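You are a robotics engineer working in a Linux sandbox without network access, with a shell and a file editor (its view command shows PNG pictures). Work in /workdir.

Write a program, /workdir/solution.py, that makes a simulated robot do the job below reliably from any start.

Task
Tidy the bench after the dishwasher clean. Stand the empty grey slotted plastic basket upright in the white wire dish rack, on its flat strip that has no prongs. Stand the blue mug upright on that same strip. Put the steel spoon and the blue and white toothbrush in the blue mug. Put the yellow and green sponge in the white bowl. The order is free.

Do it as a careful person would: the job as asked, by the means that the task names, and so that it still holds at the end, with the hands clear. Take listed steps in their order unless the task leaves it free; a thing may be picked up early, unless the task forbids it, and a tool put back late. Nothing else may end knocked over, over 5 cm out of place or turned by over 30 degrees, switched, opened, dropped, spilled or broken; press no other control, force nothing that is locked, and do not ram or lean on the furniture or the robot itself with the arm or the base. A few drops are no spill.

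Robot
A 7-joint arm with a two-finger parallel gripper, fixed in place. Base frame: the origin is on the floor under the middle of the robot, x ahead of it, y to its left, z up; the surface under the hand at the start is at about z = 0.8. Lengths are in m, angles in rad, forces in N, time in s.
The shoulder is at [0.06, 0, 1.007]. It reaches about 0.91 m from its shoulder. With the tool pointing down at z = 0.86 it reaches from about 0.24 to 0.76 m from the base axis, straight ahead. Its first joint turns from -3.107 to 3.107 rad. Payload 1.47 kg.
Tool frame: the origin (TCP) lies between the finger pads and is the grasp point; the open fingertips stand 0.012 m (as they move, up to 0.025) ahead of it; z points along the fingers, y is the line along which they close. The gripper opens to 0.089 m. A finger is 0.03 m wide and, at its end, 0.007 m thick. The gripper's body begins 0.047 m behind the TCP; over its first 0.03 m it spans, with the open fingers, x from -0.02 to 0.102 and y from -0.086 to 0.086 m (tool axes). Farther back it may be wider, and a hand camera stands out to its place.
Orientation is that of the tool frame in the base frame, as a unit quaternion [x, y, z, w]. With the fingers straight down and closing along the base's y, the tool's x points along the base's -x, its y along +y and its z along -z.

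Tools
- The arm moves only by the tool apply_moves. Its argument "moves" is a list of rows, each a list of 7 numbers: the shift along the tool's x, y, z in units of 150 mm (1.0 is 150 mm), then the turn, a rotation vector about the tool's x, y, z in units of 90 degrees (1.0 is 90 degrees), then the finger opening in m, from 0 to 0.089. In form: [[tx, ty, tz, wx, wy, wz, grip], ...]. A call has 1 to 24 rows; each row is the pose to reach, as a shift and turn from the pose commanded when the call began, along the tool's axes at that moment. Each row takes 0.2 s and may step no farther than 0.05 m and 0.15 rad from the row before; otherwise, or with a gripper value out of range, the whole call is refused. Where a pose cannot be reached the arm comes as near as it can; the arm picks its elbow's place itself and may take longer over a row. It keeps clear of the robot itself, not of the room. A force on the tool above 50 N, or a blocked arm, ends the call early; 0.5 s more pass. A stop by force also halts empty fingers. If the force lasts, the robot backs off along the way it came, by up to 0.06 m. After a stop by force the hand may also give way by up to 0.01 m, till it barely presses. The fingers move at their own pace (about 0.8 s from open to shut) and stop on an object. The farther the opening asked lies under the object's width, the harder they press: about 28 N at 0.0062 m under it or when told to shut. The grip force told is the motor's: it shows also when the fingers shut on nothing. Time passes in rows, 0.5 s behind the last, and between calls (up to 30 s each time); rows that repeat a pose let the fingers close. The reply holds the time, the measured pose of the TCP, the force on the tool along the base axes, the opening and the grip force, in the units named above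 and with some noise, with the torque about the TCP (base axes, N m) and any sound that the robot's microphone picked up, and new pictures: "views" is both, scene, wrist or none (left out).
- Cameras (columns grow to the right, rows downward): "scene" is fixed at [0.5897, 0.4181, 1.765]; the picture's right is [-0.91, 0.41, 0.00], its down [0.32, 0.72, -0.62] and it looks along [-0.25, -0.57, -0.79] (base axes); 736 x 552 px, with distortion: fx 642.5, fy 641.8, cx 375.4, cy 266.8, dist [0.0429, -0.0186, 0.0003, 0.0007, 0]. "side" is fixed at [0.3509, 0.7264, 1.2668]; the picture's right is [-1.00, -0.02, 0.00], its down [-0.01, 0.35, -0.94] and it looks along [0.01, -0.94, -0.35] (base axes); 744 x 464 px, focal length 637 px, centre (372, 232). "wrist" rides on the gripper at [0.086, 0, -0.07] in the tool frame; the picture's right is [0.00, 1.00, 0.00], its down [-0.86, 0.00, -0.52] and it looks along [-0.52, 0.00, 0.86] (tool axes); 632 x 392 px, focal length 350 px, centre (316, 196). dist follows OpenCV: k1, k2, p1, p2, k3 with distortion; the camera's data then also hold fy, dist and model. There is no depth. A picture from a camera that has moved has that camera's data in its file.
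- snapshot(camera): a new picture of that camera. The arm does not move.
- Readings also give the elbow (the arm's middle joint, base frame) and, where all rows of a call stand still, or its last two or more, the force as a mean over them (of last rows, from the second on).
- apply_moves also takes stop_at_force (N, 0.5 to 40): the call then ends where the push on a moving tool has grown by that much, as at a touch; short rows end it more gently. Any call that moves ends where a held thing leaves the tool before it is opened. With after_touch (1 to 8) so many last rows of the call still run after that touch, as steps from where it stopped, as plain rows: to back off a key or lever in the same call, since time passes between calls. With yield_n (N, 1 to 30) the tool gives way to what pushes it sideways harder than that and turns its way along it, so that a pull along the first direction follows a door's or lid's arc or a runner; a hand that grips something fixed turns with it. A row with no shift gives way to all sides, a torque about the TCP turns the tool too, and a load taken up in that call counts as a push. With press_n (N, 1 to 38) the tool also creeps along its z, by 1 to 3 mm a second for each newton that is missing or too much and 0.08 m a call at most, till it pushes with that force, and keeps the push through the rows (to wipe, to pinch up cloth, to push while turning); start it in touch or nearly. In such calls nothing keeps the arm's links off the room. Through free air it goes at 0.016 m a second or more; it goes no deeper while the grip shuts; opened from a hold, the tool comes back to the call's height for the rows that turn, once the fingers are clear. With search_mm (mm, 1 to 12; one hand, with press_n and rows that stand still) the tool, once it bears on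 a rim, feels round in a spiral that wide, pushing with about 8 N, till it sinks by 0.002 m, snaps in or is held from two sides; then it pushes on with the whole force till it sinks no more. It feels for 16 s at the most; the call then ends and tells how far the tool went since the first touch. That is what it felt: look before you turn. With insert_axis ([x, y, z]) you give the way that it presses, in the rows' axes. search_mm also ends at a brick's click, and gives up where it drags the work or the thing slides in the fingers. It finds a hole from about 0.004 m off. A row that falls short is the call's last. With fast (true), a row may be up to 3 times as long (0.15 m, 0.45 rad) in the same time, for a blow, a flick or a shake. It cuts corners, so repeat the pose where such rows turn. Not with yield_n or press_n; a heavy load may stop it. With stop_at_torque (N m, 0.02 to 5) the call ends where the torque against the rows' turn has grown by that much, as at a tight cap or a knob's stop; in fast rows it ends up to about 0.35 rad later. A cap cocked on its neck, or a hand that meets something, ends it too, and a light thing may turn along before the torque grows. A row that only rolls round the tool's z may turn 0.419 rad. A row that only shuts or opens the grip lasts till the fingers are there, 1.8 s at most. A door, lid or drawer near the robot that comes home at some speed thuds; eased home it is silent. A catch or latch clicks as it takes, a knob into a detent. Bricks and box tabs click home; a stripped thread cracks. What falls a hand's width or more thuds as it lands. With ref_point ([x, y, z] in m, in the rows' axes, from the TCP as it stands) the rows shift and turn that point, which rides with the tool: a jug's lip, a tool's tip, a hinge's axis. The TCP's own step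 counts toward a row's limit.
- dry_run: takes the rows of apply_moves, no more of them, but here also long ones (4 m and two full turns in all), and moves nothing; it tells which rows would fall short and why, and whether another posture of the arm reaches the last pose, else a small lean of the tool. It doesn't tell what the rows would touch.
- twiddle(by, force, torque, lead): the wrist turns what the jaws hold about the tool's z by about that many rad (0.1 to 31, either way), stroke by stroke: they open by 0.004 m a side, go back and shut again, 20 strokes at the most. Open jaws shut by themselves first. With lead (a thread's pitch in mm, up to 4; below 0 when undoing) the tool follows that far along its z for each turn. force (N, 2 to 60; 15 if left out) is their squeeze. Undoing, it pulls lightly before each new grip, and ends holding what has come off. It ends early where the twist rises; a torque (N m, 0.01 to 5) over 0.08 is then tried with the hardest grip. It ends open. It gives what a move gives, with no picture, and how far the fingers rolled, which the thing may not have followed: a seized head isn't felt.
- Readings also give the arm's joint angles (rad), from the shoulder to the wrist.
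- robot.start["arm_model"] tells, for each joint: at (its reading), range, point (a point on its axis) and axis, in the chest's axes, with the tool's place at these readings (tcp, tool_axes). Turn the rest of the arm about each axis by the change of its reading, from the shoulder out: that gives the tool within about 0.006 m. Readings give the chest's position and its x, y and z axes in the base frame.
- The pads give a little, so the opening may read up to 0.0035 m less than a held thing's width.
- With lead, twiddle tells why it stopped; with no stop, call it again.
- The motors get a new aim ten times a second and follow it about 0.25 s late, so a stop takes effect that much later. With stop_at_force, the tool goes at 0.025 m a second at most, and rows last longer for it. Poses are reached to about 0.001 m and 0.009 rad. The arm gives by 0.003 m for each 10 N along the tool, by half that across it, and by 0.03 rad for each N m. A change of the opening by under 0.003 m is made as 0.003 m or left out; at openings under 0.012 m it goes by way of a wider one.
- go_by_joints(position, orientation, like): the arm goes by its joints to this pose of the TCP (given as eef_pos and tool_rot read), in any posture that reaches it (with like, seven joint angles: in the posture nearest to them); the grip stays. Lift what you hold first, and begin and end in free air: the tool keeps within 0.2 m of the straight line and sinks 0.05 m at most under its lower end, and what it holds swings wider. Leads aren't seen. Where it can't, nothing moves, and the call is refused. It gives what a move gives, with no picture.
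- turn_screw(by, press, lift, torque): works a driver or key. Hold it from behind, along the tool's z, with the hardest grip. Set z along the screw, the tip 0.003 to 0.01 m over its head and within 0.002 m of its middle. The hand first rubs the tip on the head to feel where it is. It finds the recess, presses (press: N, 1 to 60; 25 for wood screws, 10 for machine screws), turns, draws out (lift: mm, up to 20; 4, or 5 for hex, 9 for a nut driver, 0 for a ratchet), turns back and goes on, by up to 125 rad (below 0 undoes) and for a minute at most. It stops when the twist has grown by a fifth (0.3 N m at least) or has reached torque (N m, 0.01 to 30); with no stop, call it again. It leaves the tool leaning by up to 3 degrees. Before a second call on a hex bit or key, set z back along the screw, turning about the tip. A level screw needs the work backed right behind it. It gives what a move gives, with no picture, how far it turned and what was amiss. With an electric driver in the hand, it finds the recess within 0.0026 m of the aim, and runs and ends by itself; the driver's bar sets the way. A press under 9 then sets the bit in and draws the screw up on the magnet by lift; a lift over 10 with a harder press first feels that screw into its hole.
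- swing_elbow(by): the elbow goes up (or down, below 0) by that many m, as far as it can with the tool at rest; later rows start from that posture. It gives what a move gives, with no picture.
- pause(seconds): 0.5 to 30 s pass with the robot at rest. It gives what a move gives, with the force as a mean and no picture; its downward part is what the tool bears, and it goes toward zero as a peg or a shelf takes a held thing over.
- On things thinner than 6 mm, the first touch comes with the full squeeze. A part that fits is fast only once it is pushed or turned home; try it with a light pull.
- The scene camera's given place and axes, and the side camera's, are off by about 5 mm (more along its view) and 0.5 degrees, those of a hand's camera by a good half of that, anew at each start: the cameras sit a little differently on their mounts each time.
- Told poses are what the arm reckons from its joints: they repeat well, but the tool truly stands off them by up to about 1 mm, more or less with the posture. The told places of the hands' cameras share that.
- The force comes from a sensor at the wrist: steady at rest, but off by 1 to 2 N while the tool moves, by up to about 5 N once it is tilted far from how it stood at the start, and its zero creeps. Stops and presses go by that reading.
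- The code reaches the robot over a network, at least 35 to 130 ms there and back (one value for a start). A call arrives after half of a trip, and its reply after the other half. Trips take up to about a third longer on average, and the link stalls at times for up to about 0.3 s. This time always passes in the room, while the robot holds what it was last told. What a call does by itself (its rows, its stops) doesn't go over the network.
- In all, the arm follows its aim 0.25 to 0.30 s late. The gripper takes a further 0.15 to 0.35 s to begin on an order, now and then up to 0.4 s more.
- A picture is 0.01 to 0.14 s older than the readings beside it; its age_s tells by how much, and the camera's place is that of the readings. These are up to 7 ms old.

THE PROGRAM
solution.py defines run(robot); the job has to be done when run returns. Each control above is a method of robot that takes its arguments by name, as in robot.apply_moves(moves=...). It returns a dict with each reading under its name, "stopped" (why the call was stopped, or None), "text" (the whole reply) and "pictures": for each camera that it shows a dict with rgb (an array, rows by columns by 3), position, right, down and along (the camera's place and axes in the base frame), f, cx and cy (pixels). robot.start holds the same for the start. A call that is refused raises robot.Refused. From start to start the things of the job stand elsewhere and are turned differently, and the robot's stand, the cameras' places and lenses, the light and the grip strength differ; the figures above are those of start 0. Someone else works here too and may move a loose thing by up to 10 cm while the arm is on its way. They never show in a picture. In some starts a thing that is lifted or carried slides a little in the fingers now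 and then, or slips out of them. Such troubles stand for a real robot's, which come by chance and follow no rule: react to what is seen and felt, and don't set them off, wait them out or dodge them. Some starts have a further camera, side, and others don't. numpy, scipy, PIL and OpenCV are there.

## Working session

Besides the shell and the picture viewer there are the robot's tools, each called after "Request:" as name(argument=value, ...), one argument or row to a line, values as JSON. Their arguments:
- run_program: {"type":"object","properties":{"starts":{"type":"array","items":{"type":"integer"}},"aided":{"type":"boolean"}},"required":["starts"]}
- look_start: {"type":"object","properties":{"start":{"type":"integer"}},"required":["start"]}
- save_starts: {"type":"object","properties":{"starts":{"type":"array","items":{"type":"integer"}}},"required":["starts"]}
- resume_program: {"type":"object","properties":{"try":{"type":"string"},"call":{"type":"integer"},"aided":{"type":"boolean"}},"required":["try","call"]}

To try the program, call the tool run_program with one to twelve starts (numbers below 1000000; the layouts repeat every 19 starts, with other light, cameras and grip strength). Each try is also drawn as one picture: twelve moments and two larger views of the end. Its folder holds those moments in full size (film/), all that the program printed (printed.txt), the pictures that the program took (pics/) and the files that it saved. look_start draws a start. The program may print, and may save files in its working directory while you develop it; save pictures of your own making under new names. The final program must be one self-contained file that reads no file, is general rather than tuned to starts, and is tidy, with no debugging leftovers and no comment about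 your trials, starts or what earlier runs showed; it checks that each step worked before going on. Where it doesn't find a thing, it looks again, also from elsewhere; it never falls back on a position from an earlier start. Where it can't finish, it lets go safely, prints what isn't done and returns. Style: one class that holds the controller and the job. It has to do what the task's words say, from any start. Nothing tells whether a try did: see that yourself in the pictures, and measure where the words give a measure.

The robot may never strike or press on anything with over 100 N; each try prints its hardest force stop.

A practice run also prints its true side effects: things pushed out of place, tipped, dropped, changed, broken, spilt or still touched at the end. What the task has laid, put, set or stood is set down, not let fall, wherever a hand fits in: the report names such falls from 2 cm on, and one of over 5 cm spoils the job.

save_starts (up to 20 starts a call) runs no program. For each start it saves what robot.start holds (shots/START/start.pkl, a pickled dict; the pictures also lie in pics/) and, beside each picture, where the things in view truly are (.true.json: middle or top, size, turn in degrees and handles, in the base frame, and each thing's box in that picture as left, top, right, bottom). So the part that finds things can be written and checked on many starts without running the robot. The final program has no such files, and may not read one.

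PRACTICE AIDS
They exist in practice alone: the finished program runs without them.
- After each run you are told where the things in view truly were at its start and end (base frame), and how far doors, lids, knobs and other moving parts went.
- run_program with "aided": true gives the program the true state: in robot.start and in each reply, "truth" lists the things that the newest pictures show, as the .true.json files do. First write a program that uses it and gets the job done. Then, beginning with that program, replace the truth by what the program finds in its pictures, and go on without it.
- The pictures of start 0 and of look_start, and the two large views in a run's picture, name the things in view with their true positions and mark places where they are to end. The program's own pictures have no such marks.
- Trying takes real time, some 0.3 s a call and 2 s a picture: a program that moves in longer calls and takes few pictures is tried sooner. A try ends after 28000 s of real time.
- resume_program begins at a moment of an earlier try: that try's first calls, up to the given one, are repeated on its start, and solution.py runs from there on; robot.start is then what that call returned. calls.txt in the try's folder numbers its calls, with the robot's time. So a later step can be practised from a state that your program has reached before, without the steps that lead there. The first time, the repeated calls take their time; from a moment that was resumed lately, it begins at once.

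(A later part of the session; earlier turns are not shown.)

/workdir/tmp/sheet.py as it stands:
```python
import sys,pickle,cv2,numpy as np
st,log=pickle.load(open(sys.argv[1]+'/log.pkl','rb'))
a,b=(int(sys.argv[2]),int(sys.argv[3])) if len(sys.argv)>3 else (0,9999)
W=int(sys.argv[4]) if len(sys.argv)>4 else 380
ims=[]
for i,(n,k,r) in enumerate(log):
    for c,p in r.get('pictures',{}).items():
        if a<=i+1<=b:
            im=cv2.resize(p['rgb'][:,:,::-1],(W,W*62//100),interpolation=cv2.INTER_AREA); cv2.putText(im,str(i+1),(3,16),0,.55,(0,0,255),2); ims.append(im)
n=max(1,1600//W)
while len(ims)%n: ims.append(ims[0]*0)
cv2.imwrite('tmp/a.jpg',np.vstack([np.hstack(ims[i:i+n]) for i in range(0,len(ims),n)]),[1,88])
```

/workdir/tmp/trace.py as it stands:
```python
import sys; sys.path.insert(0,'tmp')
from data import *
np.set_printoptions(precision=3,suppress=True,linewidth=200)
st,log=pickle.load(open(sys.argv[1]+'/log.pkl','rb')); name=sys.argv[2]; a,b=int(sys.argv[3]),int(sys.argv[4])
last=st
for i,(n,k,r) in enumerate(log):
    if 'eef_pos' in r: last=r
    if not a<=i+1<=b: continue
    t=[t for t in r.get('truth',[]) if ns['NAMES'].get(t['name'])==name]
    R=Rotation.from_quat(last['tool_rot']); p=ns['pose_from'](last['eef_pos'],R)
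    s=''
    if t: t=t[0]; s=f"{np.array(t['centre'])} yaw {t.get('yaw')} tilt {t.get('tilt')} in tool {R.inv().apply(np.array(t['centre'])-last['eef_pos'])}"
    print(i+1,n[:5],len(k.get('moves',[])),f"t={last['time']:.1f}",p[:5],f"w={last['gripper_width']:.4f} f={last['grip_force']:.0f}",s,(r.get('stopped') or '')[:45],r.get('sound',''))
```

```bash
cd /workdir && cat > tmp/moved.py <<'E'
import sys,pickle,glob,numpy as np
JOB={'cutlery basket','used mug','spoon','toothbrush','sponge'}
for d in sorted(glob.glob(sys.argv[1])):
    try: st,log=pickle.load(open(d+'/log.pkl','rb'))
    except Exception: continue
    last={t['name']:(0,t) for t in st.get('truth',[])}
    for i,(n,k,r) in enumerate(log):
        for t in r.get('truth') or []:
            nm=t['name']
            if nm in last and nm not in JOB and 'centre' in t:
                j,o=last[nm]
                dd=np.linalg.norm(np.array(t['centre'])-o['centre']); dy=abs(((t.get('yaw') or 0)-(o.get('yaw') or 0)+180)%360-180)
                if dd>.004 and dd<.25: print(d,nm,f'calls {j}->{i+1}',o['centre'],t['centre'],f'{dd*1000:.0f}mm {dy:.0f}deg', np.round(r.get('eef_pos',[0]),2))
            last[nm]=(i+1,t)
E
python3 tmp/moved.py 'runs/011_*'; python3 tmp/moved.py 'runs/010_*'; python3 tmp/moved.py 'runs/008_*'
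```

```text
runs/011_start37 mug calls 28->28 [0.83, -0.2, 1.427] [0.83, -0.325, 1.427] 125mm 0deg [ 0.54 -0.18  1.16]
runs/011_start37 mug calls 28->29 [0.83, -0.325, 1.427] [0.83, -0.2, 1.427] 125mm 0deg [ 0.54 -0.17  1.16]
runs/011_start37 mug calls 29->29 [0.83, -0.2, 1.427] [0.83, -0.325, 1.427] 125mm 0deg [ 0.54 -0.17  1.16]
runs/011_start37 mug calls 29->30 [0.83, -0.325, 1.427] [0.83, -0.2, 1.427] 125mm 0deg [0]
runs/011_start37 mug calls 30->30 [0.83, -0.2, 1.427] [0.83, -0.325, 1.427] 125mm 0deg [0]
runs/011_start37 mug calls 30->96 [0.83, -0.325, 1.427] [0.83, -0.2, 1.427] 125mm 0deg [ 0.67 -0.25  1.1 ]
runs/011_start37 mug calls 96->96 [0.83, -0.2, 1.427] [0.83, -0.325, 1.427] 125mm 0deg [ 0.67 -0.25  1.1 ]
runs/011_start37 mug calls 96->97 [0.83, -0.325, 1.427] [0.83, -0.2, 1.427] 125mm 0deg [ 0.67 -0.26  1.1 ]
runs/011_start37 mug calls 97->97 [0.83, -0.2, 1.427] [0.83, -0.325, 1.427] 125mm 0deg [ 0.67 -0.26  1.1 ]
runs/011_start37 mug calls 97->98 [0.83, -0.325, 1.427] [0.83, -0.2, 1.427] 125mm 0deg [0]
runs/011_start37 mug calls 98->98 [0.83, -0.2, 1.427] [0.83, -0.325, 1.427] 125mm 0deg [0]
runs/011_start37 mug calls 98->117 [0.83, -0.325, 1.427] [0.83, -0.2, 1.427] 125mm 0deg [ 0.67 -0.24  1.1 ]
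runs/011_start37 mug calls 117->117 [0.83, -0.2, 1.427] [0.83, -0.325, 1.427] 125mm 0deg [ 0.67 -0.24  1.1 ]
runs/011_start37 mug calls 117->118 [0.83, -0.325, 1.427] [0.83, -0.2, 1.427] 125mm 0deg [ 0.67 -0.24  1.1 ]
runs/011_start37 mug calls 118->118 [0.83, -0.2, 1.427] [0.83, -0.325, 1.427] 125mm 0deg [ 0.67 -0.24  1.1 ]
runs/011_start37 mug calls 118->119 [0.83, -0.325, 1.427] [0.83, -0.2, 1.427] 125mm 0deg [0]
runs/011_start37 mug calls 119->119 [0.83, -0.2, 1.427] [0.83, -0.325, 1.427] 125mm 0deg [0]
runs/011_start37 mug calls 119->120 [0.83, -0.325, 1.427] [0.83, -0.2, 1.427] 125mm 0deg [ 0.67 -0.24  1.1 ]
runs/011_start37 mug calls 120->120 [0.83, -0.2, 1.427] [0.83, -0.325, 1.427] 125mm 0deg [ 0.67 -0.24  1.1 ]
runs/011_start37 mug calls 120->121 [0.83, -0.325, 1.427] [0.83, -0.2, 1.427] 125mm 0deg [ 0.67 -0.24  1.1 ]
runs/011_start37 mug calls 121->121 [0.83, -0.2, 1.427] [0.83, -0.325, 1.427] 125mm 0deg [ 0.67 -0.24  1.1 ]
runs/011_start37 mug calls 121->122 [0.83, -0.325, 1.427] [0.83, -0.2, 1.427] 125mm 0deg [0]
runs/011_start37 mug calls 122->122 [0.83, -0.2, 1.427] [0.83, -0.325, 1.427] 125mm 0deg [0]
runs/011_start37 measuring cup calls 185->186 [0.574, 0.107, 0.828] [0.604, 0.116, 0.828] 31mm 26deg [ 0.61 -0.12  1.05]
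runs/011_start37 mug calls 122->211 [0.83, -0.325, 1.427] [0.83, -0.2, 1.427] 125mm 0deg [ 0.67 -0.24  1.1 ]
runs/011_start37 mug calls 211->211 [0.83, -0.2, 1.427] [0.83, -0.325, 1.427] 125mm 0deg [ 0.67 -0.24  1.1 ]
runs/011_start37 mug calls 211->212 [0.83, -0.325, 1.427] [0.83, -0.2, 1.427] 125mm 0deg [ 0.67 -0.24  1.1 ]
runs/011_start37 mug calls 212->212 [0.83, -0.2, 1.427] [0.83, -0.325, 1.427] 125mm 0deg [ 0.67 -0.24  1.1 ]
runs/011_start37 mug calls 212->213 [0.83, -0.325, 1.427] [0.83, -0.2, 1.427] 125mm 0deg [0]
runs/011_start37 mug calls 213->213 [0.83, -0.2, 1.427] [0.83, -0.325, 1.427] 125mm 0deg [0]
runs/011_start37 mug calls 213->214 [0.83, -0.325, 1.427] [0.83, -0.2, 1.427] 125mm 0deg [ 0.67 -0.24  1.1 ]
runs/011_start37 mug calls 214->214 [0.83, -0.2, 1.427] [0.83, -0.325, 1.427] 125mm 0deg [ 0.67 -0.24  1.1 ]
runs/011_start37 mug calls 214->215 [0.83, -0.325, 1.427] [0.83, -0.2, 1.427] 125mm 0deg [ 0.68 -0.24  1.1 ]
runs/011_start37 mug calls 215->215 [0.83, -0.2, 1.427] [0.83, -0.325, 1.427] 125mm 0deg [ 0.68 -0.24  1.1 ]
runs/011_start37 mug calls 215->216 [0.83, -0.325, 1.427] [0.83, -0.2, 1.427] 125mm 0deg [0]
runs/011_start37 mug calls 216->216 [0.83, -0.2, 1.427] [0.83, -0.325, 1.427] 125mm 0deg [0]
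runs/011_start40 mug calls 69->69 [0.799, 0.587, 1.427] [0.887, 0.499, 1.427] 124mm 0deg [0.6  0.37 1.1 ]
runs/011_start40 mug calls 69->70 [0.887, 0.499, 1.427] [0.799, 0.587, 1.427] 124mm 0deg [0.6  0.37 1.1 ]
runs/011_start40 mug calls 93->93 [0.799, 0.587, 1.427] [0.887, 0.499, 1.427] 124mm 0deg [0.61 0.37 1.1 ]
runs/011_start40 mug calls 93->94 [0.887, 0.499, 1.427] [0.799, 0.587, 1.427] 124mm 0deg [0]
runs/011_start40 mug calls 94->94 [0.799, 0.587, 1.427] [0.887, 0.499, 1.427] 124mm 0deg [0]
runs/011_start40 mug calls 94->95 [0.887, 0.499, 1.427] [0.799, 0.587, 1.427] 124mm 0deg [0.61 0.37 1.1 ]
runs/011_start40 mug calls 95->95 [0.799, 0.587, 1.427] [0.887, 0.499, 1.427] 124mm 0deg [0.61 0.37 1.1 ]
runs/011_start40 mug calls 95->96 [0.887, 0.499, 1.427] [0.799, 0.587, 1.427] 124mm 0deg [0.61 0.37 1.1 ]
runs/011_start40 mug calls 96->96 [0.799, 0.587, 1.427] [0.887, 0.499, 1.427] 124mm 0deg [0.61 0.37 1.1 ]
runs/011_start40 mug calls 96->97 [0.887, 0.499, 1.427] [0.799, 0.587, 1.427] 124mm 0deg [0]
runs/011_start40 mug calls 97->97 [0.799, 0.587, 1.427] [0.887, 0.499, 1.427] 124mm 0deg [0]
runs/011_start40 mug calls 97->167 [0.887, 0.499, 1.427] [0.799, 0.587, 1.427] 124mm 0deg [0.61 0.37 1.1 ]
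runs/011_start40 mug calls 167->167 [0.799, 0.587, 1.427] [0.887, 0.499, 1.427] 124mm 0deg [0.61 0.37 1.1 ]
runs/011_start40 mug calls 167->168 [0.887, 0.499, 1.427] [0.799, 0.587, 1.427] 124mm 0deg [0.61 0.37 1.1 ]
runs/011_start40 mug calls 168->168 [0.799, 0.587, 1.427] [0.887, 0.499, 1.427] 124mm 0deg [0.61 0.37 1.1 ]
runs/011_start40 mug calls 168->169 [0.887, 0.499, 1.427] [0.799, 0.587, 1.427] 124mm 0deg [0]
runs/011_start40 mug calls 169->169 [0.799, 0.587, 1.427] [0.887, 0.499, 1.427] 124mm 0deg [0]
runs/011_start40 mug calls 169->170 [0.887, 0.499, 1.427] [0.799, 0.587, 1.427] 124mm 0deg [0.61 0.36 1.1 ]
runs/011_start40 mug calls 170->170 [0.799, 0.587, 1.427] [0.887, 0.499, 1.427] 124mm 0deg [0.61 0.36 1.1 ]
runs/011_start40 mug calls 170->171 [0.887, 0.499, 1.427] [0.799, 0.587, 1.427] 124mm 0deg [0.61 0.36 1.1 ]
runs/011_start40 mug calls 171->171 [0.799, 0.587, 1.427] [0.887, 0.499, 1.427] 124mm 0deg [0.61 0.36 1.1 ]
runs/011_start40 mug calls 171->172 [0.887, 0.499, 1.427] [0.799, 0.587, 1.427] 124mm 0deg [0]
runs/011_start40 mug calls 172->172 [0.799, 0.587, 1.427] [0.887, 0.499, 1.427] 124mm 0deg [0]
runs/011_start55 mug calls 56->56 [0.83, -0.1, 1.427] [0.83, -0.225, 1.427] 125mm 0deg [ 0.69 -0.15  1.1 ]
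runs/011_start55 mug calls 56->57 [0.83, -0.225, 1.427] [0.83, -0.1, 1.427] 125mm 0deg [ 0.68 -0.15  1.1 ]
runs/011_start55 mug calls 57->57 [0.83, -0.1, 1.427] [0.83, -0.225, 1.427] 125mm 0deg [ 0.68 -0.15  1.1 ]
runs/011_start55 mug calls 57->58 [0.83, -0.225, 1.427] [0.83, -0.1, 1.427] 125mm 0deg [0]
runs/011_start55 mug calls 58->58 [0.83, -0.1, 1.427] [0.83, -0.225, 1.427] 125mm 0deg [0]
runs/011_start55 mug calls 58->77 [0.83, -0.225, 1.427] [0.83, -0.1, 1.427] 125mm 0deg [ 0.68 -0.15  1.1 ]
runs/011_start55 mug calls 77->77 [0.83, -0.1, 1.427] [0.83, -0.225, 1.427] 125mm 0deg [ 0.68 -0.15  1.1 ]
runs/011_start55 mug calls 77->78 [0.83, -0.225, 1.427] [0.83, -0.1, 1.427] 125mm 0deg [ 0.68 -0.15  1.1 ]
runs/011_start55 mug calls 78->78 [0.83, -0.1, 1.427] [0.83, -0.225, 1.427] 125mm 0deg [ 0.68 -0.15  1.1 ]
runs/011_start55 mug calls 78->79 [0.83, -0.225, 1.427] [0.83, -0.1, 1.427] 125mm 0deg [0]
runs/011_start55 mug calls 79->79 [0.83, -0.1, 1.427] [0.83, -0.225, 1.427] 125mm 0deg [0]
runs/011_start55 mug calls 79->80 [0.83, -0.225, 1.427] [0.83, -0.1, 1.427] 125mm 0deg [ 0.68 -0.15  1.1 ]
runs/011_start55 mug calls 80->80 [0.83, -0.1, 1.427] [0.83, -0.225, 1.427] 125mm 0deg [ 0.68 -0.15  1.1 ]
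runs/011_start55 mug calls 80->81 [0.83, -0.225, 1.427] [0.83, -0.1, 1.427] 125mm 0deg [ 0.68 -0.15  1.1 ]
runs/011_start55 mug calls 81->81 [0.83, -0.1, 1.427] [0.83, -0.225, 1.427] 125mm 0deg [ 0.68 -0.15  1.1 ]
runs/011_start55 mug calls 81->82 [0.83, -0.225, 1.427] [0.83, -0.1, 1.427] 125mm 0deg [0]
runs/011_start55 mug calls 82->82 [0.83, -0.1, 1.427] [0.83, -0.225, 1.427] 125mm 0deg [0]
runs/011_start55 mug calls 82->152 [0.83, -0.225, 1.427] [0.83, -0.1, 1.427] 125mm 0deg [ 0.68 -0.15  1.1 ]
runs/011_start55 mug calls 152->152 [0.83, -0.1, 1.427] [0.83, -0.225, 1.427] 125mm 0deg [ 0.68 -0.15  1.1 ]
runs/011_start55 mug calls 152->153 [0.83, -0.225, 1.427] [0.83, -0.1, 1.427] 125mm 0deg [ 0.68 -0.15  1.1 ]
runs/011_start55 mug calls 153->153 [0.83, -0.1, 1.427] [0.83, -0.225, 1.427] 125mm 0deg [ 0.68 -0.15  1.1 ]
runs/011_start55 mug calls 153->154 [0.83, -0.225, 1.427] [0.83, -0.1, 1.427] 125mm 0deg [0]
runs/011_start55 mug calls 154->154 [0.83, -0.1, 1.427] [0.83, -0.225, 1.427] 125mm 0deg [0]
runs/011_start55 mug calls 154->155 [0.83, -0.225, 1.427] [0.83, -0.1, 1.427] 125mm 0deg [ 0.68 -0.15  1.1 ]
runs/011_start55 mug calls 155->155 [0.83, -0.1, 1.427] [0.83, -0.225, 1.427] 125mm 0deg [ 0.68 -0.15  1.1 ]
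runs/011_start55 mug calls 155->156 [0.83, -0.225, 1.427] [0.83, -0.1, 1.427] 125mm 0deg [ 0.68 -0.15  1.1 ]
runs/011_start55 mug calls 156->156 [0.83, -0.1, 1.427] [0.83, -0.225, 1.427] 125mm 0deg [ 0.68 -0.15  1.1 ]
runs/011_start55 mug calls 156->157 [0.83, -0.225, 1.427] [0.83, -0.1, 1.427] 125mm 0deg [0]
runs/011_start55 mug calls 157->157 [0.83, -0.1, 1.427] [0.83, -0.225, 1.427] 125mm 0deg [0]
runs/011_start55 mug calls 157->164 [0.83, -0.225, 1.427] [0.83, -0.1, 1.427] 125mm 0deg [0.48 0.   1.2 ]
runs/010_start37 mug calls 56->56 [0.83, -0.325, 1.427] [0.83, -0.2, 1.427] 125mm 0deg [ 0.67 -0.26  1.1 ]
runs/010_start37 mug calls 56->57 [0.83, -0.2, 1.427] [0.83, -0.325, 1.427] 125mm 0deg [ 0.67 -0.26  1.1 ]
runs/010_start37 mug calls 57->57 [0.83, -0.325, 1.427] [0.83, -0.2, 1.427] 125mm 0deg [ 0.67 -0.26  1.1 ]
runs/010_start37 mug calls 57->58 [0.83, -0.2, 1.427] [0.83, -0.325, 1.427] 125mm 0deg [0]
runs/010_start37 mug calls 58->58 [0.83, -0.325, 1.427] [0.83, -0.2, 1.427] 125mm 0deg [0]
runs/010_start37 mug calls 77->77 [0.83, -0.2, 1.427] [0.83, -0.325, 1.427] 125mm 0deg [ 0.67 -0.24  1.1 ]
runs/010_start37 mug calls 77->78 [0.83, -0.325, 1.427] [0.83, -0.2, 1.427] 125mm 0deg [ 0.68 -0.24  1.1 ]
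runs/010_start37 mug calls 78->78 [0.83, -0.2, 1.427] [0.83, -0.325, 1.427] 125mm 0deg [ 0.68 -0.24  1.1 ]
runs/010_start37 mug calls 78->79 [0.83, -0.325, 1.427] [0.83, -0.2, 1.427] 125mm 0deg [0]
runs/010_start37 mug calls 79->79 [0.83, -0.2, 1.427] [0.83, -0.325, 1.427] 125mm 0deg [0]
runs/010_start37 mug calls 79->80 [0.83, -0.325, 1.427] [0.83, -0.2, 1.427] 125mm 0deg [ 0.67 -0.24  1.1 ]
runs/010_start37 mug calls 80->80 [0.83, -0.2, 1.427] [0.83, -0.325, 1.427] 125mm 0deg [ 0.67 -0.24  1.1 ]
runs/010_start37 mug calls 80->81 [0.83, -0.325, 1.427] [0.83, -0.2, 1.427] 125mm 0deg [ 0.67 -0.24  1.1 ]
runs/010_start37 mug calls 81->81 [0.83, -0.2, 1.427] [0.83, -0.325, 1.427] 125mm 0deg [ 0.67 -0.24  1.1 ]
runs/010_start37 mug calls 81->82 [0.83, -0.325, 1.427] [0.83, -0.2, 1.427] 125mm 0deg [0]
runs/010_start37 mug calls 82->82 [0.83, -0.2, 1.427] [0.83, -0.325, 1.427] 125mm 0deg [0]
runs/010_start37 mug calls 82->101 [0.83, -0.325, 1.427] [0.83, -0.2, 1.427] 125mm 0deg [ 0.5  -0.09  1.17]
runs/010_start37 mug calls 206->206 [0.83, -0.2, 1.427] [0.83, -0.325, 1.427] 125mm 0deg [ 0.67 -0.24  1.1 ]
runs/010_start37 mug calls 206->207 [0.83, -0.325, 1.427] [0.83, -0.2, 1.427] 125mm 0deg [ 0.67 -0.24  1.1 ]
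runs/010_start37 mug calls 207->207 [0.83, -0.2, 1.427] [0.83, -0.325, 1.427] 125mm 0deg [ 0.67 -0.24  1.1 ]
runs/010_start37 mug calls 207->208 [0.83, -0.325, 1.427] [0.83, -0.2, 1.427] 125mm 0deg [ 0.67 -0.24  1.1 ]
runs/010_start37 mug calls 208->208 [0.83, -0.2, 1.427] [0.83, -0.325, 1.427] 125mm 0deg [ 0.67 -0.24  1.1 ]
runs/010_start37 mug calls 208->209 [0.83, -0.325, 1.427] [0.83, -0.2, 1.427] 125mm 0deg [0]
runs/010_start37 mug calls 209->209 [0.83, -0.2, 1.427] [0.83, -0.325, 1.427] 125mm 0deg [0]
runs/010_start37 mug calls 209->210 [0.83, -0.325, 1.427] [0.83, -0.2, 1.427] 125mm 0deg [ 0.67 -0.24  1.1 ]
runs/010_start37 mug calls 210->210 [0.83, -0.2, 1.427] [0.83, -0.325, 1.427] 125mm 0deg [ 0.67 -0.24  1.1 ]
runs/010_start37 mug calls 210->211 [0.83, -0.325, 1.427] [0.83, -0.2, 1.427] 125mm 0deg [ 0.67 -0.24  1.1 ]
runs/010_start37 mug calls 211->211 [0.83, -0.2, 1.427] [0.83, -0.325, 1.427] 125mm 0deg [ 0.67 -0.24  1.1 ]
runs/010_start37 mug calls 211->212 [0.83, -0.325, 1.427] [0.83, -0.2, 1.427] 125mm 0deg [0]
runs/010_start37 mug calls 212->212 [0.83, -0.2, 1.427] [0.83, -0.325, 1.427] 125mm 0deg [0]
runs/010_start39 mug calls 70->70 [0.763, 0.552, 1.427] [0.852, 0.463, 1.427] 126mm 0deg [0.6  0.38 1.1 ]
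runs/010_start39 mug calls 70->71 [0.852, 0.463, 1.427] [0.763, 0.552, 1.427] 126mm 0deg [0.6  0.38 1.1 ]
runs/010_start39 mug calls 71->71 [0.763, 0.552, 1.427] [0.852, 0.463, 1.427] 126mm 0deg [0.6  0.38 1.1 ]
runs/010_start39 mug calls 71->72 [0.852, 0.463, 1.427] [0.763, 0.552, 1.427] 126mm 0deg [0.6  0.38 1.1 ]
runs/010_start39 mug calls 72->72 [0.763, 0.552, 1.427] [0.852, 0.463, 1.427] 126mm 0deg [0.6  0.38 1.1 ]
runs/010_start39 mug calls 72->73 [0.852, 0.463, 1.427] [0.763, 0.552, 1.427] 126mm 0deg [0]
runs/010_start39 mug calls 73->73 [0.763, 0.552, 1.427] [0.852, 0.463, 1.427] 126mm 0deg [0]
runs/010_start39 mug calls 73->91 [0.852, 0.463, 1.427] [0.763, 0.552, 1.427] 126mm 0deg [0.6  0.38 1.1 ]
runs/010_start39 mug calls 91->91 [0.763, 0.552, 1.427] [0.852, 0.463, 1.427] 126mm 0deg [0.6  0.38 1.1 ]
runs/010_start39 mug calls 91->92 [0.852, 0.463, 1.427] [0.763, 0.552, 1.427] 126mm 0deg [0.6  0.38 1.1 ]
runs/010_start39 mug calls 92->92 [0.763, 0.552, 1.427] [0.852, 0.463, 1.427] 126mm 0deg [0.6  0.38 1.1 ]
runs/010_start39 mug calls 92->93 [0.852, 0.463, 1.427] [0.763, 0.552, 1.427] 126mm 0deg [0]
runs/010_start39 mug calls 93->93 [0.763, 0.552, 1.427] [0.852, 0.463, 1.427] 126mm 0deg [0]
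runs/010_start39 mug calls 93->94 [0.852, 0.463, 1.427] [0.763, 0.552, 1.427] 126mm 0deg [0.6  0.38 1.1 ]
runs/010_start39 mug calls 94->94 [0.763, 0.552, 1.427] [0.852, 0.463, 1.427] 126mm 0deg [0.6  0.38 1.1 ]
runs/010_start39 mug calls 94->95 [0.852, 0.463, 1.427] [0.763, 0.552, 1.427] 126mm 0deg [0.6  0.38 1.1 ]
runs/010_start39 mug calls 95->95 [0.763, 0.552, 1.427] [0.852, 0.463, 1.427] 126mm 0deg [0.6  0.38 1.1 ]
runs/010_start39 mug calls 95->96 [0.852, 0.463, 1.427] [0.763, 0.552, 1.427] 126mm 0deg [0]
runs/010_start39 mug calls 96->96 [0.763, 0.552, 1.427] [0.852, 0.463, 1.427] 126mm 0deg [0]
runs/010_start39 mug calls 96->169 [0.852, 0.463, 1.427] [0.763, 0.552, 1.427] 126mm 0deg [0.6  0.38 1.1 ]
runs/010_start39 mug calls 169->169 [0.763, 0.552, 1.427] [0.852, 0.463, 1.427] 126mm 0deg [0.6  0.38 1.1 ]
runs/010_start39 mug calls 169->170 [0.852, 0.463, 1.427] [0.763, 0.552, 1.427] 126mm 0deg [0.6  0.38 1.1 ]
runs/010_start39 mug calls 170->170 [0.763, 0.552, 1.427] [0.852, 0.463, 1.427] 126mm 0deg [0.6  0.38 1.1 ]
runs/010_start39 mug calls 170->171 [0.852, 0.463, 1.427] [0.763, 0.552, 1.427] 126mm 0deg [0]
runs/010_start39 mug calls 171->171 [0.763, 0.552, 1.427] [0.852, 0.463, 1.427] 126mm 0deg [0]
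runs/010_start39 mug calls 171->172 [0.852, 0.463, 1.427] [0.763, 0.552, 1.427] 126mm 0deg [0.6  0.38 1.1 ]
runs/010_start39 mug calls 172->172 [0.763, 0.552, 1.427] [0.852, 0.463, 1.427] 126mm 0deg [0.6  0.38 1.1 ]
runs/010_start39 mug calls 172->173 [0.852, 0.463, 1.427] [0.763, 0.552, 1.427] 126mm 0deg [0.6  0.38 1.1 ]
< truncated lines 148-280 >
... 0deg [0.59 0.4  1.1 ]
runs/008_start13 mug calls 69->69 [0.763, 0.623, 1.427] [0.852, 0.534, 1.427] 126mm 0deg [0.59 0.4  1.1 ]
runs/008_start13 mug calls 69->70 [0.852, 0.534, 1.427] [0.763, 0.623, 1.427] 126mm 0deg [0.59 0.4  1.1 ]
runs/008_start13 mug calls 70->70 [0.763, 0.623, 1.427] [0.852, 0.534, 1.427] 126mm 0deg [0.59 0.4  1.1 ]
runs/008_start13 mug calls 70->71 [0.852, 0.534, 1.427] [0.763, 0.623, 1.427] 126mm 0deg [0]
runs/008_start13 mug calls 71->71 [0.763, 0.623, 1.427] [0.852, 0.534, 1.427] 126mm 0deg [0]
runs/008_start13 mug calls 71->236 [0.852, 0.534, 1.427] [0.763, 0.623, 1.427] 126mm 0deg [0.59 0.4  1.1 ]
runs/008_start13 mug calls 236->236 [0.763, 0.623, 1.427] [0.852, 0.534, 1.427] 126mm 0deg [0.59 0.4  1.1 ]
runs/008_start13 mug calls 236->237 [0.852, 0.534, 1.427] [0.763, 0.623, 1.427] 126mm 0deg [0.59 0.4  1.1 ]
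runs/008_start13 mug calls 237->237 [0.763, 0.623, 1.427] [0.852, 0.534, 1.427] 126mm 0deg [0.59 0.4  1.1 ]
runs/008_start13 mug calls 237->238 [0.852, 0.534, 1.427] [0.763, 0.623, 1.427] 126mm 0deg [0]
runs/008_start13 mug calls 238->238 [0.763, 0.623, 1.427] [0.852, 0.534, 1.427] 126mm 0deg [0]
runs/008_start13 mug calls 238->239 [0.852, 0.534, 1.427] [0.763, 0.623, 1.427] 126mm 0deg [0.59 0.4  1.1 ]
runs/008_start13 mug calls 239->239 [0.763, 0.623, 1.427] [0.852, 0.534, 1.427] 126mm 0deg [0.59 0.4  1.1 ]
runs/008_start13 mug calls 239->240 [0.852, 0.534, 1.427] [0.763, 0.623, 1.427] 126mm 0deg [0.59 0.4  1.1 ]
runs/008_start13 mug calls 240->240 [0.763, 0.623, 1.427] [0.852, 0.534, 1.427] 126mm 0deg [0.59 0.4  1.1 ]
runs/008_start13 mug calls 240->241 [0.852, 0.534, 1.427] [0.763, 0.623, 1.427] 126mm 0deg [0]
runs/008_start13 mug calls 241->241 [0.763, 0.623, 1.427] [0.852, 0.534, 1.427] 126mm 0deg [0]
runs/008_start13 mug calls 241->242 [0.852, 0.534, 1.427] [0.763, 0.623, 1.427] 126mm 0deg [0]
runs/008_start13 mug calls 242->242 [0.763, 0.623, 1.427] [0.852, 0.534, 1.427] 126mm 0deg [0]
runs/008_start13 mug calls 242->243 [0.852, 0.534, 1.427] [0.763, 0.623, 1.427] 126mm 0deg [0]
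runs/008_start13 mug calls 243->243 [0.763, 0.623, 1.427] [0.852, 0.534, 1.427] 126mm 0deg [0]
runs/008_start20 mug calls 120->120 [0.763, 0.552, 1.427] [0.852, 0.463, 1.427] 126mm 0deg [0.59 0.39 1.1 ]
runs/008_start20 mug calls 120->121 [0.852, 0.463, 1.427] [0.763, 0.552, 1.427] 126mm 0deg [0.59 0.39 1.1 ]
runs/008_start20 mug calls 121->121 [0.763, 0.552, 1.427] [0.852, 0.463, 1.427] 126mm 0deg [0.59 0.39 1.1 ]
runs/008_start20 mug calls 121->122 [0.852, 0.463, 1.427] [0.763, 0.552, 1.427] 126mm 0deg [0]
runs/008_start20 mug calls 122->122 [0.763, 0.552, 1.427] [0.852, 0.463, 1.427] 126mm 0deg [0]
runs/008_start20 mug calls 122->140 [0.852, 0.463, 1.427] [0.763, 0.552, 1.427] 126mm 0deg [0.6  0.38 1.1 ]
runs/008_start20 mug calls 140->140 [0.763, 0.552, 1.427] [0.852, 0.463, 1.427] 126mm 0deg [0.6  0.38 1.1 ]
runs/008_start20 mug calls 140->141 [0.852, 0.463, 1.427] [0.763, 0.552, 1.427] 126mm 0deg [0.6  0.38 1.1 ]
runs/008_start20 mug calls 141->141 [0.763, 0.552, 1.427] [0.852, 0.463, 1.427] 126mm 0deg [0.6  0.38 1.1 ]
runs/008_start20 mug calls 141->142 [0.852, 0.463, 1.427] [0.763, 0.552, 1.427] 126mm 0deg [0]
runs/008_start20 mug calls 142->142 [0.763, 0.552, 1.427] [0.852, 0.463, 1.427] 126mm 0deg [0]
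runs/008_start20 mug calls 142->143 [0.852, 0.463, 1.427] [0.763, 0.552, 1.427] 126mm 0deg [0.6  0.38 1.1 ]
runs/008_start20 mug calls 143->143 [0.763, 0.552, 1.427] [0.852, 0.463, 1.427] 126mm 0deg [0.6  0.38 1.1 ]
runs/008_start20 mug calls 143->144 [0.852, 0.463, 1.427] [0.763, 0.552, 1.427] 126mm 0deg [0.6  0.38 1.1 ]
runs/008_start20 mug calls 144->144 [0.763, 0.552, 1.427] [0.852, 0.463, 1.427] 126mm 0deg [0.6  0.38 1.1 ]
runs/008_start20 mug calls 144->145 [0.852, 0.463, 1.427] [0.763, 0.552, 1.427] 126mm 0deg [0]
runs/008_start20 mug calls 145->145 [0.763, 0.552, 1.427] [0.852, 0.463, 1.427] 126mm 0deg [0]
runs/008_start20 mug calls 145->212 [0.852, 0.463, 1.427] [0.763, 0.552, 1.427] 126mm 0deg [0.6  0.38 1.1 ]
runs/008_start20 mug calls 212->212 [0.763, 0.552, 1.427] [0.852, 0.463, 1.427] 126mm 0deg [0.6  0.38 1.1 ]
runs/008_start20 mug calls 212->213 [0.852, 0.463, 1.427] [0.763, 0.552, 1.427] 126mm 0deg [0.6  0.38 1.1 ]
runs/008_start20 mug calls 213->213 [0.763, 0.552, 1.427] [0.852, 0.463, 1.427] 126mm 0deg [0.6  0.38 1.1 ]
runs/008_start20 mug calls 213->214 [0.852, 0.463, 1.427] [0.763, 0.552, 1.427] 126mm 0deg [0.6  0.38 1.1 ]
runs/008_start20 mug calls 214->214 [0.763, 0.552, 1.427] [0.852, 0.463, 1.427] 126mm 0deg [0.6  0.38 1.1 ]
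runs/008_start20 mug calls 214->215 [0.852, 0.463, 1.427] [0.763, 0.552, 1.427] 126mm 0deg [0]
runs/008_start20 mug calls 215->215 [0.763, 0.552, 1.427] [0.852, 0.463, 1.427] 126mm 0deg [0]
runs/008_start20 mug calls 215->216 [0.852, 0.463, 1.427] [0.763, 0.552, 1.427] 126mm 0deg [0.6  0.38 1.1 ]
runs/008_start20 mug calls 216->216 [0.763, 0.552, 1.427] [0.852, 0.463, 1.427] 126mm 0deg [0.6  0.38 1.1 ]
runs/008_start20 mug calls 216->217 [0.852, 0.463, 1.427] [0.763, 0.552, 1.427] 126mm 0deg [0.6  0.38 1.1 ]
runs/008_start20 mug calls 217->217 [0.763, 0.552, 1.427] [0.852, 0.463, 1.427] 126mm 0deg [0.6  0.38 1.1 ]
runs/008_start20 mug calls 217->218 [0.852, 0.463, 1.427] [0.763, 0.552, 1.427] 126mm 0deg [0]
runs/008_start20 mug calls 218->218 [0.763, 0.552, 1.427] [0.852, 0.463, 1.427] 126mm 0deg [0]
runs/008_start23 mug calls 47->47 [0.83, -0.25, 1.427] [0.83, -0.375, 1.427] 125mm 0deg [ 0.68 -0.22  1.1 ]
runs/008_start23 mug calls 47->48 [0.83, -0.375, 1.427] [0.83, -0.25, 1.427] 125mm 0deg [ 0.68 -0.21  1.1 ]
runs/008_start23 mug calls 48->48 [0.83, -0.25, 1.427] [0.83, -0.375, 1.427] 125mm 0deg [ 0.68 -0.21  1.1 ]
runs/008_start23 mug calls 48->49 [0.83, -0.375, 1.427] [0.83, -0.25, 1.427] 125mm 0deg [0]
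runs/008_start23 mug calls 49->49 [0.83, -0.25, 1.427] [0.83, -0.375, 1.427] 125mm 0deg [0]
runs/008_start23 mug calls 49->50 [0.83, -0.375, 1.427] [0.83, -0.25, 1.427] 125mm 0deg [ 0.55 -0.19  1.1 ]
runs/008_start23 mug calls 67->67 [0.83, -0.25, 1.427] [0.83, -0.375, 1.427] 125mm 0deg [ 0.69 -0.21  1.1 ]
runs/008_start23 mug calls 67->68 [0.83, -0.375, 1.427] [0.83, -0.25, 1.427] 125mm 0deg [ 0.69 -0.21  1.1 ]
runs/008_start23 mug calls 68->68 [0.83, -0.25, 1.427] [0.83, -0.375, 1.427] 125mm 0deg [ 0.69 -0.21  1.1 ]
runs/008_start23 mug calls 68->69 [0.83, -0.375, 1.427] [0.83, -0.25, 1.427] 125mm 0deg [0]
runs/008_start23 mug calls 69->69 [0.83, -0.25, 1.427] [0.83, -0.375, 1.427] 125mm 0deg [0]
runs/008_start23 mug calls 69->70 [0.83, -0.375, 1.427] [0.83, -0.25, 1.427] 125mm 0deg [ 0.69 -0.21  1.1 ]
runs/008_start23 mug calls 70->70 [0.83, -0.25, 1.427] [0.83, -0.375, 1.427] 125mm 0deg [ 0.69 -0.21  1.1 ]
runs/008_start23 mug calls 70->71 [0.83, -0.375, 1.427] [0.83, -0.25, 1.427] 125mm 0deg [ 0.69 -0.21  1.1 ]
runs/008_start23 mug calls 71->71 [0.83, -0.25, 1.427] [0.83, -0.375, 1.427] 125mm 0deg [ 0.69 -0.21  1.1 ]
runs/008_start23 mug calls 71->72 [0.83, -0.375, 1.427] [0.83, -0.25, 1.427] 125mm 0deg [0]
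runs/008_start23 mug calls 72->72 [0.83, -0.25, 1.427] [0.83, -0.375, 1.427] 125mm 0deg [0]
runs/008_start23 mug calls 72->141 [0.83, -0.375, 1.427] [0.83, -0.25, 1.427] 125mm 0deg [ 0.69 -0.21  1.1 ]
runs/008_start23 mug calls 141->141 [0.83, -0.25, 1.427] [0.83, -0.375, 1.427] 125mm 0deg [ 0.69 -0.21  1.1 ]
runs/008_start23 mug calls 141->142 [0.83, -0.375, 1.427] [0.83, -0.25, 1.427] 125mm 0deg [ 0.69 -0.21  1.1 ]
runs/008_start23 mug calls 142->142 [0.83, -0.25, 1.427] [0.83, -0.375, 1.427] 125mm 0deg [ 0.69 -0.21  1.1 ]
runs/008_start23 mug calls 142->143 [0.83, -0.375, 1.427] [0.83, -0.25, 1.427] 125mm 0deg [ 0.69 -0.21  1.1 ]
runs/008_start23 mug calls 143->143 [0.83, -0.25, 1.427] [0.83, -0.375, 1.427] 125mm 0deg [ 0.69 -0.21  1.1 ]
runs/008_start23 mug calls 143->144 [0.83, -0.375, 1.427] [0.83, -0.25, 1.427] 125mm 0deg [0]
runs/008_start23 mug calls 144->144 [0.83, -0.25, 1.427] [0.83, -0.375, 1.427] 125mm 0deg [0]
runs/008_start23 mug calls 144->145 [0.83, -0.375, 1.427] [0.83, -0.25, 1.427] 125mm 0deg [ 0.69 -0.21  1.1 ]
runs/008_start23 mug calls 145->145 [0.83, -0.25, 1.427] [0.83, -0.375, 1.427] 125mm 0deg [ 0.69 -0.21  1.1 ]
runs/008_start23 mug calls 145->146 [0.83, -0.375, 1.427] [0.83, -0.25, 1.427] 125mm 0deg [ 0.68 -0.21  1.1 ]
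runs/008_start23 mug calls 146->146 [0.83, -0.25, 1.427] [0.83, -0.375, 1.427] 125mm 0deg [ 0.68 -0.21  1.1 ]
runs/008_start23 mug calls 146->147 [0.83, -0.375, 1.427] [0.83, -0.25, 1.427] 125mm 0deg [0]
runs/008_start23 mug calls 147->147 [0.83, -0.25, 1.427] [0.83, -0.375, 1.427] 125mm 0deg [0]
runs/008_start25 mug calls 85->85 [0.763, 0.552, 1.427] [0.852, 0.463, 1.427] 126mm 0deg [0.62 0.35 1.1 ]
runs/008_start25 mug calls 85->86 [0.852, 0.463, 1.427] [0.763, 0.552, 1.427] 126mm 0deg [0.62 0.35 1.1 ]
runs/008_start25 mug calls 86->86 [0.763, 0.552, 1.427] [0.852, 0.463, 1.427] 126mm 0deg [0.62 0.35 1.1 ]
runs/008_start25 mug calls 86->87 [0.852, 0.463, 1.427] [0.763, 0.552, 1.427] 126mm 0deg [0]
runs/008_start25 mug calls 87->87 [0.763, 0.552, 1.427] [0.852, 0.463, 1.427] 126mm 0deg [0]
runs/008_start25 mug calls 87->105 [0.852, 0.463, 1.427] [0.763, 0.552, 1.427] 126mm 0deg [0.62 0.35 1.1 ]
runs/008_start25 mug calls 105->105 [0.763, 0.552, 1.427] [0.852, 0.463, 1.427] 126mm 0deg [0.62 0.35 1.1 ]
runs/008_start25 mug calls 105->106 [0.852, 0.463, 1.427] [0.763, 0.552, 1.427] 126mm 0deg [0.62 0.35 1.1 ]
runs/008_start25 mug calls 106->106 [0.763, 0.552, 1.427] [0.852, 0.463, 1.427] 126mm 0deg [0.62 0.35 1.1 ]
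runs/008_start25 mug calls 106->107 [0.852, 0.463, 1.427] [0.763, 0.552, 1.427] 126mm 0deg [0]
runs/008_start25 mug calls 107->107 [0.763, 0.552, 1.427] [0.852, 0.463, 1.427] 126mm 0deg [0]
runs/008_start25 mug calls 107->108 [0.852, 0.463, 1.427] [0.763, 0.552, 1.427] 126mm 0deg [0.62 0.35 1.1 ]
runs/008_start25 mug calls 108->108 [0.763, 0.552, 1.427] [0.852, 0.463, 1.427] 126mm 0deg [0.62 0.35 1.1 ]
runs/008_start25 mug calls 108->109 [0.852, 0.463, 1.427] [0.763, 0.552, 1.427] 126mm 0deg [0.62 0.34 1.1 ]
runs/008_start25 mug calls 109->109 [0.763, 0.552, 1.427] [0.852, 0.463, 1.427] 126mm 0deg [0.62 0.34 1.1 ]
runs/008_start25 mug calls 109->110 [0.852, 0.463, 1.427] [0.763, 0.552, 1.427] 126mm 0deg [0]
runs/008_start25 mug calls 110->110 [0.763, 0.552, 1.427] [0.852, 0.463, 1.427] 126mm 0deg [0]
runs/008_start25 mug calls 110->157 [0.852, 0.463, 1.427] [0.763, 0.552, 1.427] 126mm 0deg [0.44 0.41 1.16]
runs/008_start25 mug calls 176->176 [0.763, 0.552, 1.427] [0.852, 0.463, 1.427] 126mm 0deg [0.62 0.34 1.1 ]
runs/008_start25 mug calls 176->177 [0.852, 0.463, 1.427] [0.763, 0.552, 1.427] 126mm 0deg [0.62 0.34 1.1 ]
runs/008_start25 mug calls 177->177 [0.763, 0.552, 1.427] [0.852, 0.463, 1.427] 126mm 0deg [0.62 0.34 1.1 ]
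runs/008_start25 mug calls 177->178 [0.852, 0.463, 1.427] [0.763, 0.552, 1.427] 126mm 0deg [0]
runs/008_start25 mug calls 178->178 [0.763, 0.552, 1.427] [0.852, 0.463, 1.427] 126mm 0deg [0]
runs/008_start25 mug calls 178->179 [0.852, 0.463, 1.427] [0.763, 0.552, 1.427] 126mm 0deg [0.62 0.35 1.1 ]
runs/008_start25 mug calls 179->179 [0.763, 0.552, 1.427] [0.852, 0.463, 1.427] 126mm 0deg [0.62 0.35 1.1 ]
runs/008_start25 mug calls 179->180 [0.852, 0.463, 1.427] [0.763, 0.552, 1.427] 126mm 0deg [0.62 0.34 1.1 ]
runs/008_start25 mug calls 180->180 [0.763, 0.552, 1.427] [0.852, 0.463, 1.427] 126mm 0deg [0.62 0.34 1.1 ]
runs/008_start25 mug calls 180->181 [0.852, 0.463, 1.427] [0.763, 0.552, 1.427] 126mm 0deg [0]
runs/008_start25 mug calls 181->181 [0.763, 0.552, 1.427] [0.852, 0.463, 1.427] 126mm 0deg [0]
runs/008_start27 mug calls 1->1 [0.83, -0.15, 1.427] [0.83, -0.275, 1.427] 125mm 0deg [ 0.49 -0.15  1.2 ]
runs/008_start27 mug calls 1->49 [0.83, -0.275, 1.427] [0.83, -0.15, 1.427] 125mm 0deg [ 0.69 -0.2   1.1 ]
runs/008_start27 mug calls 49->49 [0.83, -0.15, 1.427] [0.83, -0.275, 1.427] 125mm 0deg [ 0.69 -0.2   1.1 ]
runs/008_start27 mug calls 49->50 [0.83, -0.275, 1.427] [0.83, -0.15, 1.427] 125mm 0deg [ 0.69 -0.2   1.1 ]
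runs/008_start27 mug calls 50->50 [0.83, -0.15, 1.427] [0.83, -0.275, 1.427] 125mm 0deg [ 0.69 -0.2   1.1 ]
runs/008_start27 mug calls 50->51 [0.83, -0.275, 1.427] [0.83, -0.15, 1.427] 125mm 0deg [0]
runs/008_start27 mug calls 51->51 [0.83, -0.15, 1.427] [0.83, -0.275, 1.427] 125mm 0deg [0]
runs/008_start27 mug calls 51->52 [0.83, -0.275, 1.427] [0.83, -0.15, 1.427] 125mm 0deg [ 0.55 -0.07  1.1 ]
runs/008_start27 mug calls 70->70 [0.83, -0.15, 1.427] [0.83, -0.275, 1.427] 125mm 0deg [ 0.69 -0.2   1.1 ]
runs/008_start27 mug calls 70->71 [0.83, -0.275, 1.427] [0.83, -0.15, 1.427] 125mm 0deg [ 0.69 -0.2   1.1 ]
runs/008_start27 mug calls 71->71 [0.83, -0.15, 1.427] [0.83, -0.275, 1.427] 125mm 0deg [ 0.69 -0.2   1.1 ]
runs/008_start27 mug calls 71->72 [0.83, -0.275, 1.427] [0.83, -0.15, 1.427] 125mm 0deg [0]
runs/008_start27 mug calls 72->72 [0.83, -0.15, 1.427] [0.83, -0.275, 1.427] 125mm 0deg [0]
runs/008_start27 mug calls 72->73 [0.83, -0.275, 1.427] [0.83, -0.15, 1.427] 125mm 0deg [ 0.69 -0.2   1.1 ]
runs/008_start27 mug calls 73->73 [0.83, -0.15, 1.427] [0.83, -0.275, 1.427] 125mm 0deg [ 0.69 -0.2   1.1 ]
runs/008_start27 mug calls 73->74 [0.83, -0.275, 1.427] [0.83, -0.15, 1.427] 125mm 0deg [ 0.69 -0.2   1.1 ]
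runs/008_start27 mug calls 74->74 [0.83, -0.15, 1.427] [0.83, -0.275, 1.427] 125mm 0deg [ 0.69 -0.2   1.1 ]
runs/008_start27 mug calls 74->75 [0.83, -0.275, 1.427] [0.83, -0.15, 1.427] 125mm 0deg [0]
runs/008_start27 mug calls 75->75 [0.83, -0.15, 1.427] [0.83, -0.275, 1.427] 125mm 0deg [0]
runs/008_start27 mug calls 167->167 [0.83, -0.275, 1.427] [0.83, -0.4, 1.427] 125mm 0deg [ 0.48 -0.32  1.16]
runs/008_start27 mug calls 187->187 [0.83, -0.15, 1.427] [0.83, -0.275, 1.427] 125mm 0deg [ 0.69 -0.2   1.1 ]
runs/008_start27 mug calls 187->188 [0.83, -0.275, 1.427] [0.83, -0.15, 1.427] 125mm 0deg [ 0.69 -0.2   1.1 ]
runs/008_start27 mug calls 188->188 [0.83, -0.15, 1.427] [0.83, -0.275, 1.427] 125mm 0deg [ 0.69 -0.2   1.1 ]
runs/008_start27 mug calls 188->189 [0.83, -0.275, 1.427] [0.83, -0.15, 1.427] 125mm 0deg [0]
runs/008_start27 mug calls 189->189 [0.83, -0.15, 1.427] [0.83, -0.275, 1.427] 125mm 0deg [0]
runs/008_start27 mug calls 189->190 [0.83, -0.275, 1.427] [0.83, -0.15, 1.427] 125mm 0deg [ 0.69 -0.2   1.1 ]
runs/008_start27 mug calls 190->190 [0.83, -0.15, 1.427] [0.83, -0.275, 1.427] 125mm 0deg [ 0.69 -0.2   1.1 ]
runs/008_start27 mug calls 190->191 [0.83, -0.275, 1.427] [0.83, -0.15, 1.427] 125mm 0deg [ 0.69 -0.2   1.1 ]
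runs/008_start27 mug calls 191->191 [0.83, -0.15, 1.427] [0.83, -0.275, 1.427] 125mm 0deg [ 0.69 -0.2   1.1 ]
runs/008_start27 mug calls 191->192 [0.83, -0.275, 1.427] [0.83, -0.15, 1.427] 125mm 0deg [0]
runs/008_start27 mug calls 192->192 [0.83, -0.15, 1.427] [0.83, -0.275, 1.427] 125mm 0deg [0]
runs/008_start27 mug calls 192->199 [0.83, -0.275, 1.427] [0.83, -0.15, 1.427] 125mm 0deg [ 0.48 -0.    1.2 ]
```

```bash
cd /workdir && sed -i "s/if nm in last and nm not in JOB and 'centre' in t:/if nm in last and nm not in JOB and nm!='mug' and 'centre' in t:/" tmp/moved.py && (python3 tmp/moved.py 'runs/011_*'; python3 tmp/moved.py 'runs/010_*'; python3 tmp/moved.py 'runs/008_*') | cut -c1-150 | head -20; python3 tmp/trace.py runs/011_start37 toothbrush 165 188 | cut -c1-150; python3 tmp/sheet.py runs/011_start37 165 190 400
```

```text
runs/011_start37 measuring cup calls 185->186 [0.574, 0.107, 0.828] [0.604, 0.116, 0.828] 31mm 26deg [ 0.61 -0.12  1.05]
165 apply 10 t=287.6 [ 0.321 -0.116  0.825  0.261 -0.004] w=0.0323 f=0 [ 0.288 -0.123  0.808] yaw 14.0 tilt 0 in tool [-0.033 -0.001  0.017] stopped i
166 apply 3 t=289.2 [ 0.321 -0.116  0.825  0.261 -0.004] w=0.0099 f=26 [ 0.288 -0.124  0.808] yaw 15.0 tilt 1 in tool [-0.034 -0.001  0.018]  
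167 apply 24 t=290.6 [ 0.386 -0.104  0.855 -0.172 -0.005] w=0.0000 f=19 [ 0.3   -0.119  0.808] yaw 10.0 tilt 0 in tool [-0.082  0.03   0.047] stopped 
168 snaps 0 t=290.6 [ 0.386 -0.104  0.855 -0.172 -0.005] w=0.0000 f=19 [ 0.3   -0.119  0.808] yaw 10.0 tilt 0 in tool [-0.082  0.03   0.047]  
169 apply 3 t=292.5 [ 0.386 -0.104  0.854 -0.17  -0.004] w=0.0248 f=0 [ 0.3   -0.119  0.808] yaw 10.0 tilt 0 in tool [-0.082  0.03   0.047]  
170 apply 7 t=294.5 [ 0.386 -0.105  0.955 -0.17  -0.004] w=0.0248 f=0 [ 0.3   -0.119  0.808] yaw 10.0 tilt 0 in tool [-0.082  0.03   0.147]  
171 apply 3 t=296.7 [ 0.387 -0.104  0.955 -0.17  -0.004] w=0.0888 f=0 [ 0.3   -0.119  0.808] yaw 10.0 tilt 0 in tool [-0.082  0.03   0.147]  
172 apply 14 t=300.3 [ 0.385 -0.436  1.1   -0.929  0.545] w=0.0888 f=0 [ 0.3   -0.119  0.808] yaw 10.0 tilt 0 in tool [-0.412 -0.121  0.091]  
173 apply 1 t=301.1 [ 0.386 -0.436  1.1   -0.932  0.541] w=0.0888 f=0 [ 0.3   -0.119  0.808] yaw 10.0 tilt 0 in tool [-0.412 -0.119  0.093]  
174 snaps 0 t=301.1 [ 0.386 -0.436  1.1   -0.932  0.541] w=0.0888 f=0 [ 0.3   -0.119  0.808] yaw 10.0 tilt 0 in tool [-0.412 -0.119  0.093]  
175 apply 9 t=303.9 [ 0.35  -0.156  1.101 -0.494  0.137] w=0.0888 f=0 [ 0.3   -0.119  0.808] yaw 10.0 tilt 0 in tool [-0.101 -0.01   0.282]  
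176 apply 1 t=304.7 [ 0.349 -0.158  1.1   -0.496  0.137] w=0.0888 f=0 [ 0.3   -0.119  0.808] yaw 10.0 tilt 0 in tool [-0.101 -0.011  0.281]  
177 snaps 0 t=304.7 [ 0.349 -0.158  1.1   -0.496  0.137] w=0.0888 f=0 [ 0.3   -0.119  0.808] yaw 10.0 tilt 0 in tool [-0.101 -0.011  0.281]  
178 apply 7 t=308.1 [ 0.36  -0.125  1.08   0.198  0.002] w=0.0888 f=0 [ 0.3   -0.119  0.808] yaw 10.0 tilt 0 in tool [-0.058 -0.017  0.272]  
179 apply 5 t=309.7 [ 0.334 -0.113  0.945  0.198 -0.003] w=0.0888 f=0 [ 0.3   -0.119  0.808] yaw 10.0 tilt 0 in tool [-0.034 -0.002  0.137]  
180 snaps 0 t=309.7 [ 0.334 -0.113  0.945  0.198 -0.003] w=0.0888 f=0 [ 0.3   -0.119  0.808] yaw 10.0 tilt 0 in tool [-0.034 -0.002  0.137]  
181 apply 14 t=313.3 [ 0.335 -0.114  0.875  0.188  0.005] w=0.0323 f=0 [ 0.3   -0.119  0.808] yaw 10.0 tilt 0 in tool [-0.036 -0.001  0.067]  
182 snaps 0 t=313.3 [ 0.335 -0.114  0.875  0.188  0.005] w=0.0323 f=0 [ 0.3   -0.119  0.808] yaw 10.0 tilt 0 in tool [-0.036 -0.001  0.067]  
183 apply 9 t=315.8 [ 0.334 -0.113  0.831  0.188 -0.002] w=0.0323 f=0 [ 0.3   -0.119  0.808] yaw 10.0 tilt 0 in tool [-0.035 -0.001  0.023]  
184 apply 10 t=317.6 [ 0.335 -0.113  0.825  0.188 -0.002] w=0.0323 f=0 [ 0.3   -0.119  0.808] yaw 10.0 tilt 0 in tool [-0.035 -0.001  0.017] stopped i
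185 apply 3 t=319.4 [ 0.335 -0.114  0.825  0.188 -0.002] w=0.0096 f=26 [ 0.3   -0.12   0.808] yaw 11.0 tilt 1 in tool [-0.035 -0.     0.017]  
186 apply 24 t=324.9 [ 0.615 -0.119  1.047 -1.073  1.398] w=0.0096 f=26 [ 0.62  -0.128  1.01 ] yaw -60.0 tilt 80 in tool [-0.034 -0.     0.017]  
187 apply 15 t=328.4 [ 0.409 -0.467  1.087 -1.811  1.39 ] w=0.0096 f=26 [ 0.407 -0.476  1.049] yaw -103.0 tilt 79 in tool [-0.035  0.     0.016]  
188 apply 1 t=329.2 [ 0.41  -0.468  1.089 -1.806  1.4  ] w=0.0096 f=26 [ 0.407 -0.477  1.051] yaw -103.0 tilt 80 in tool [-0.036  0.     0.016]  
```

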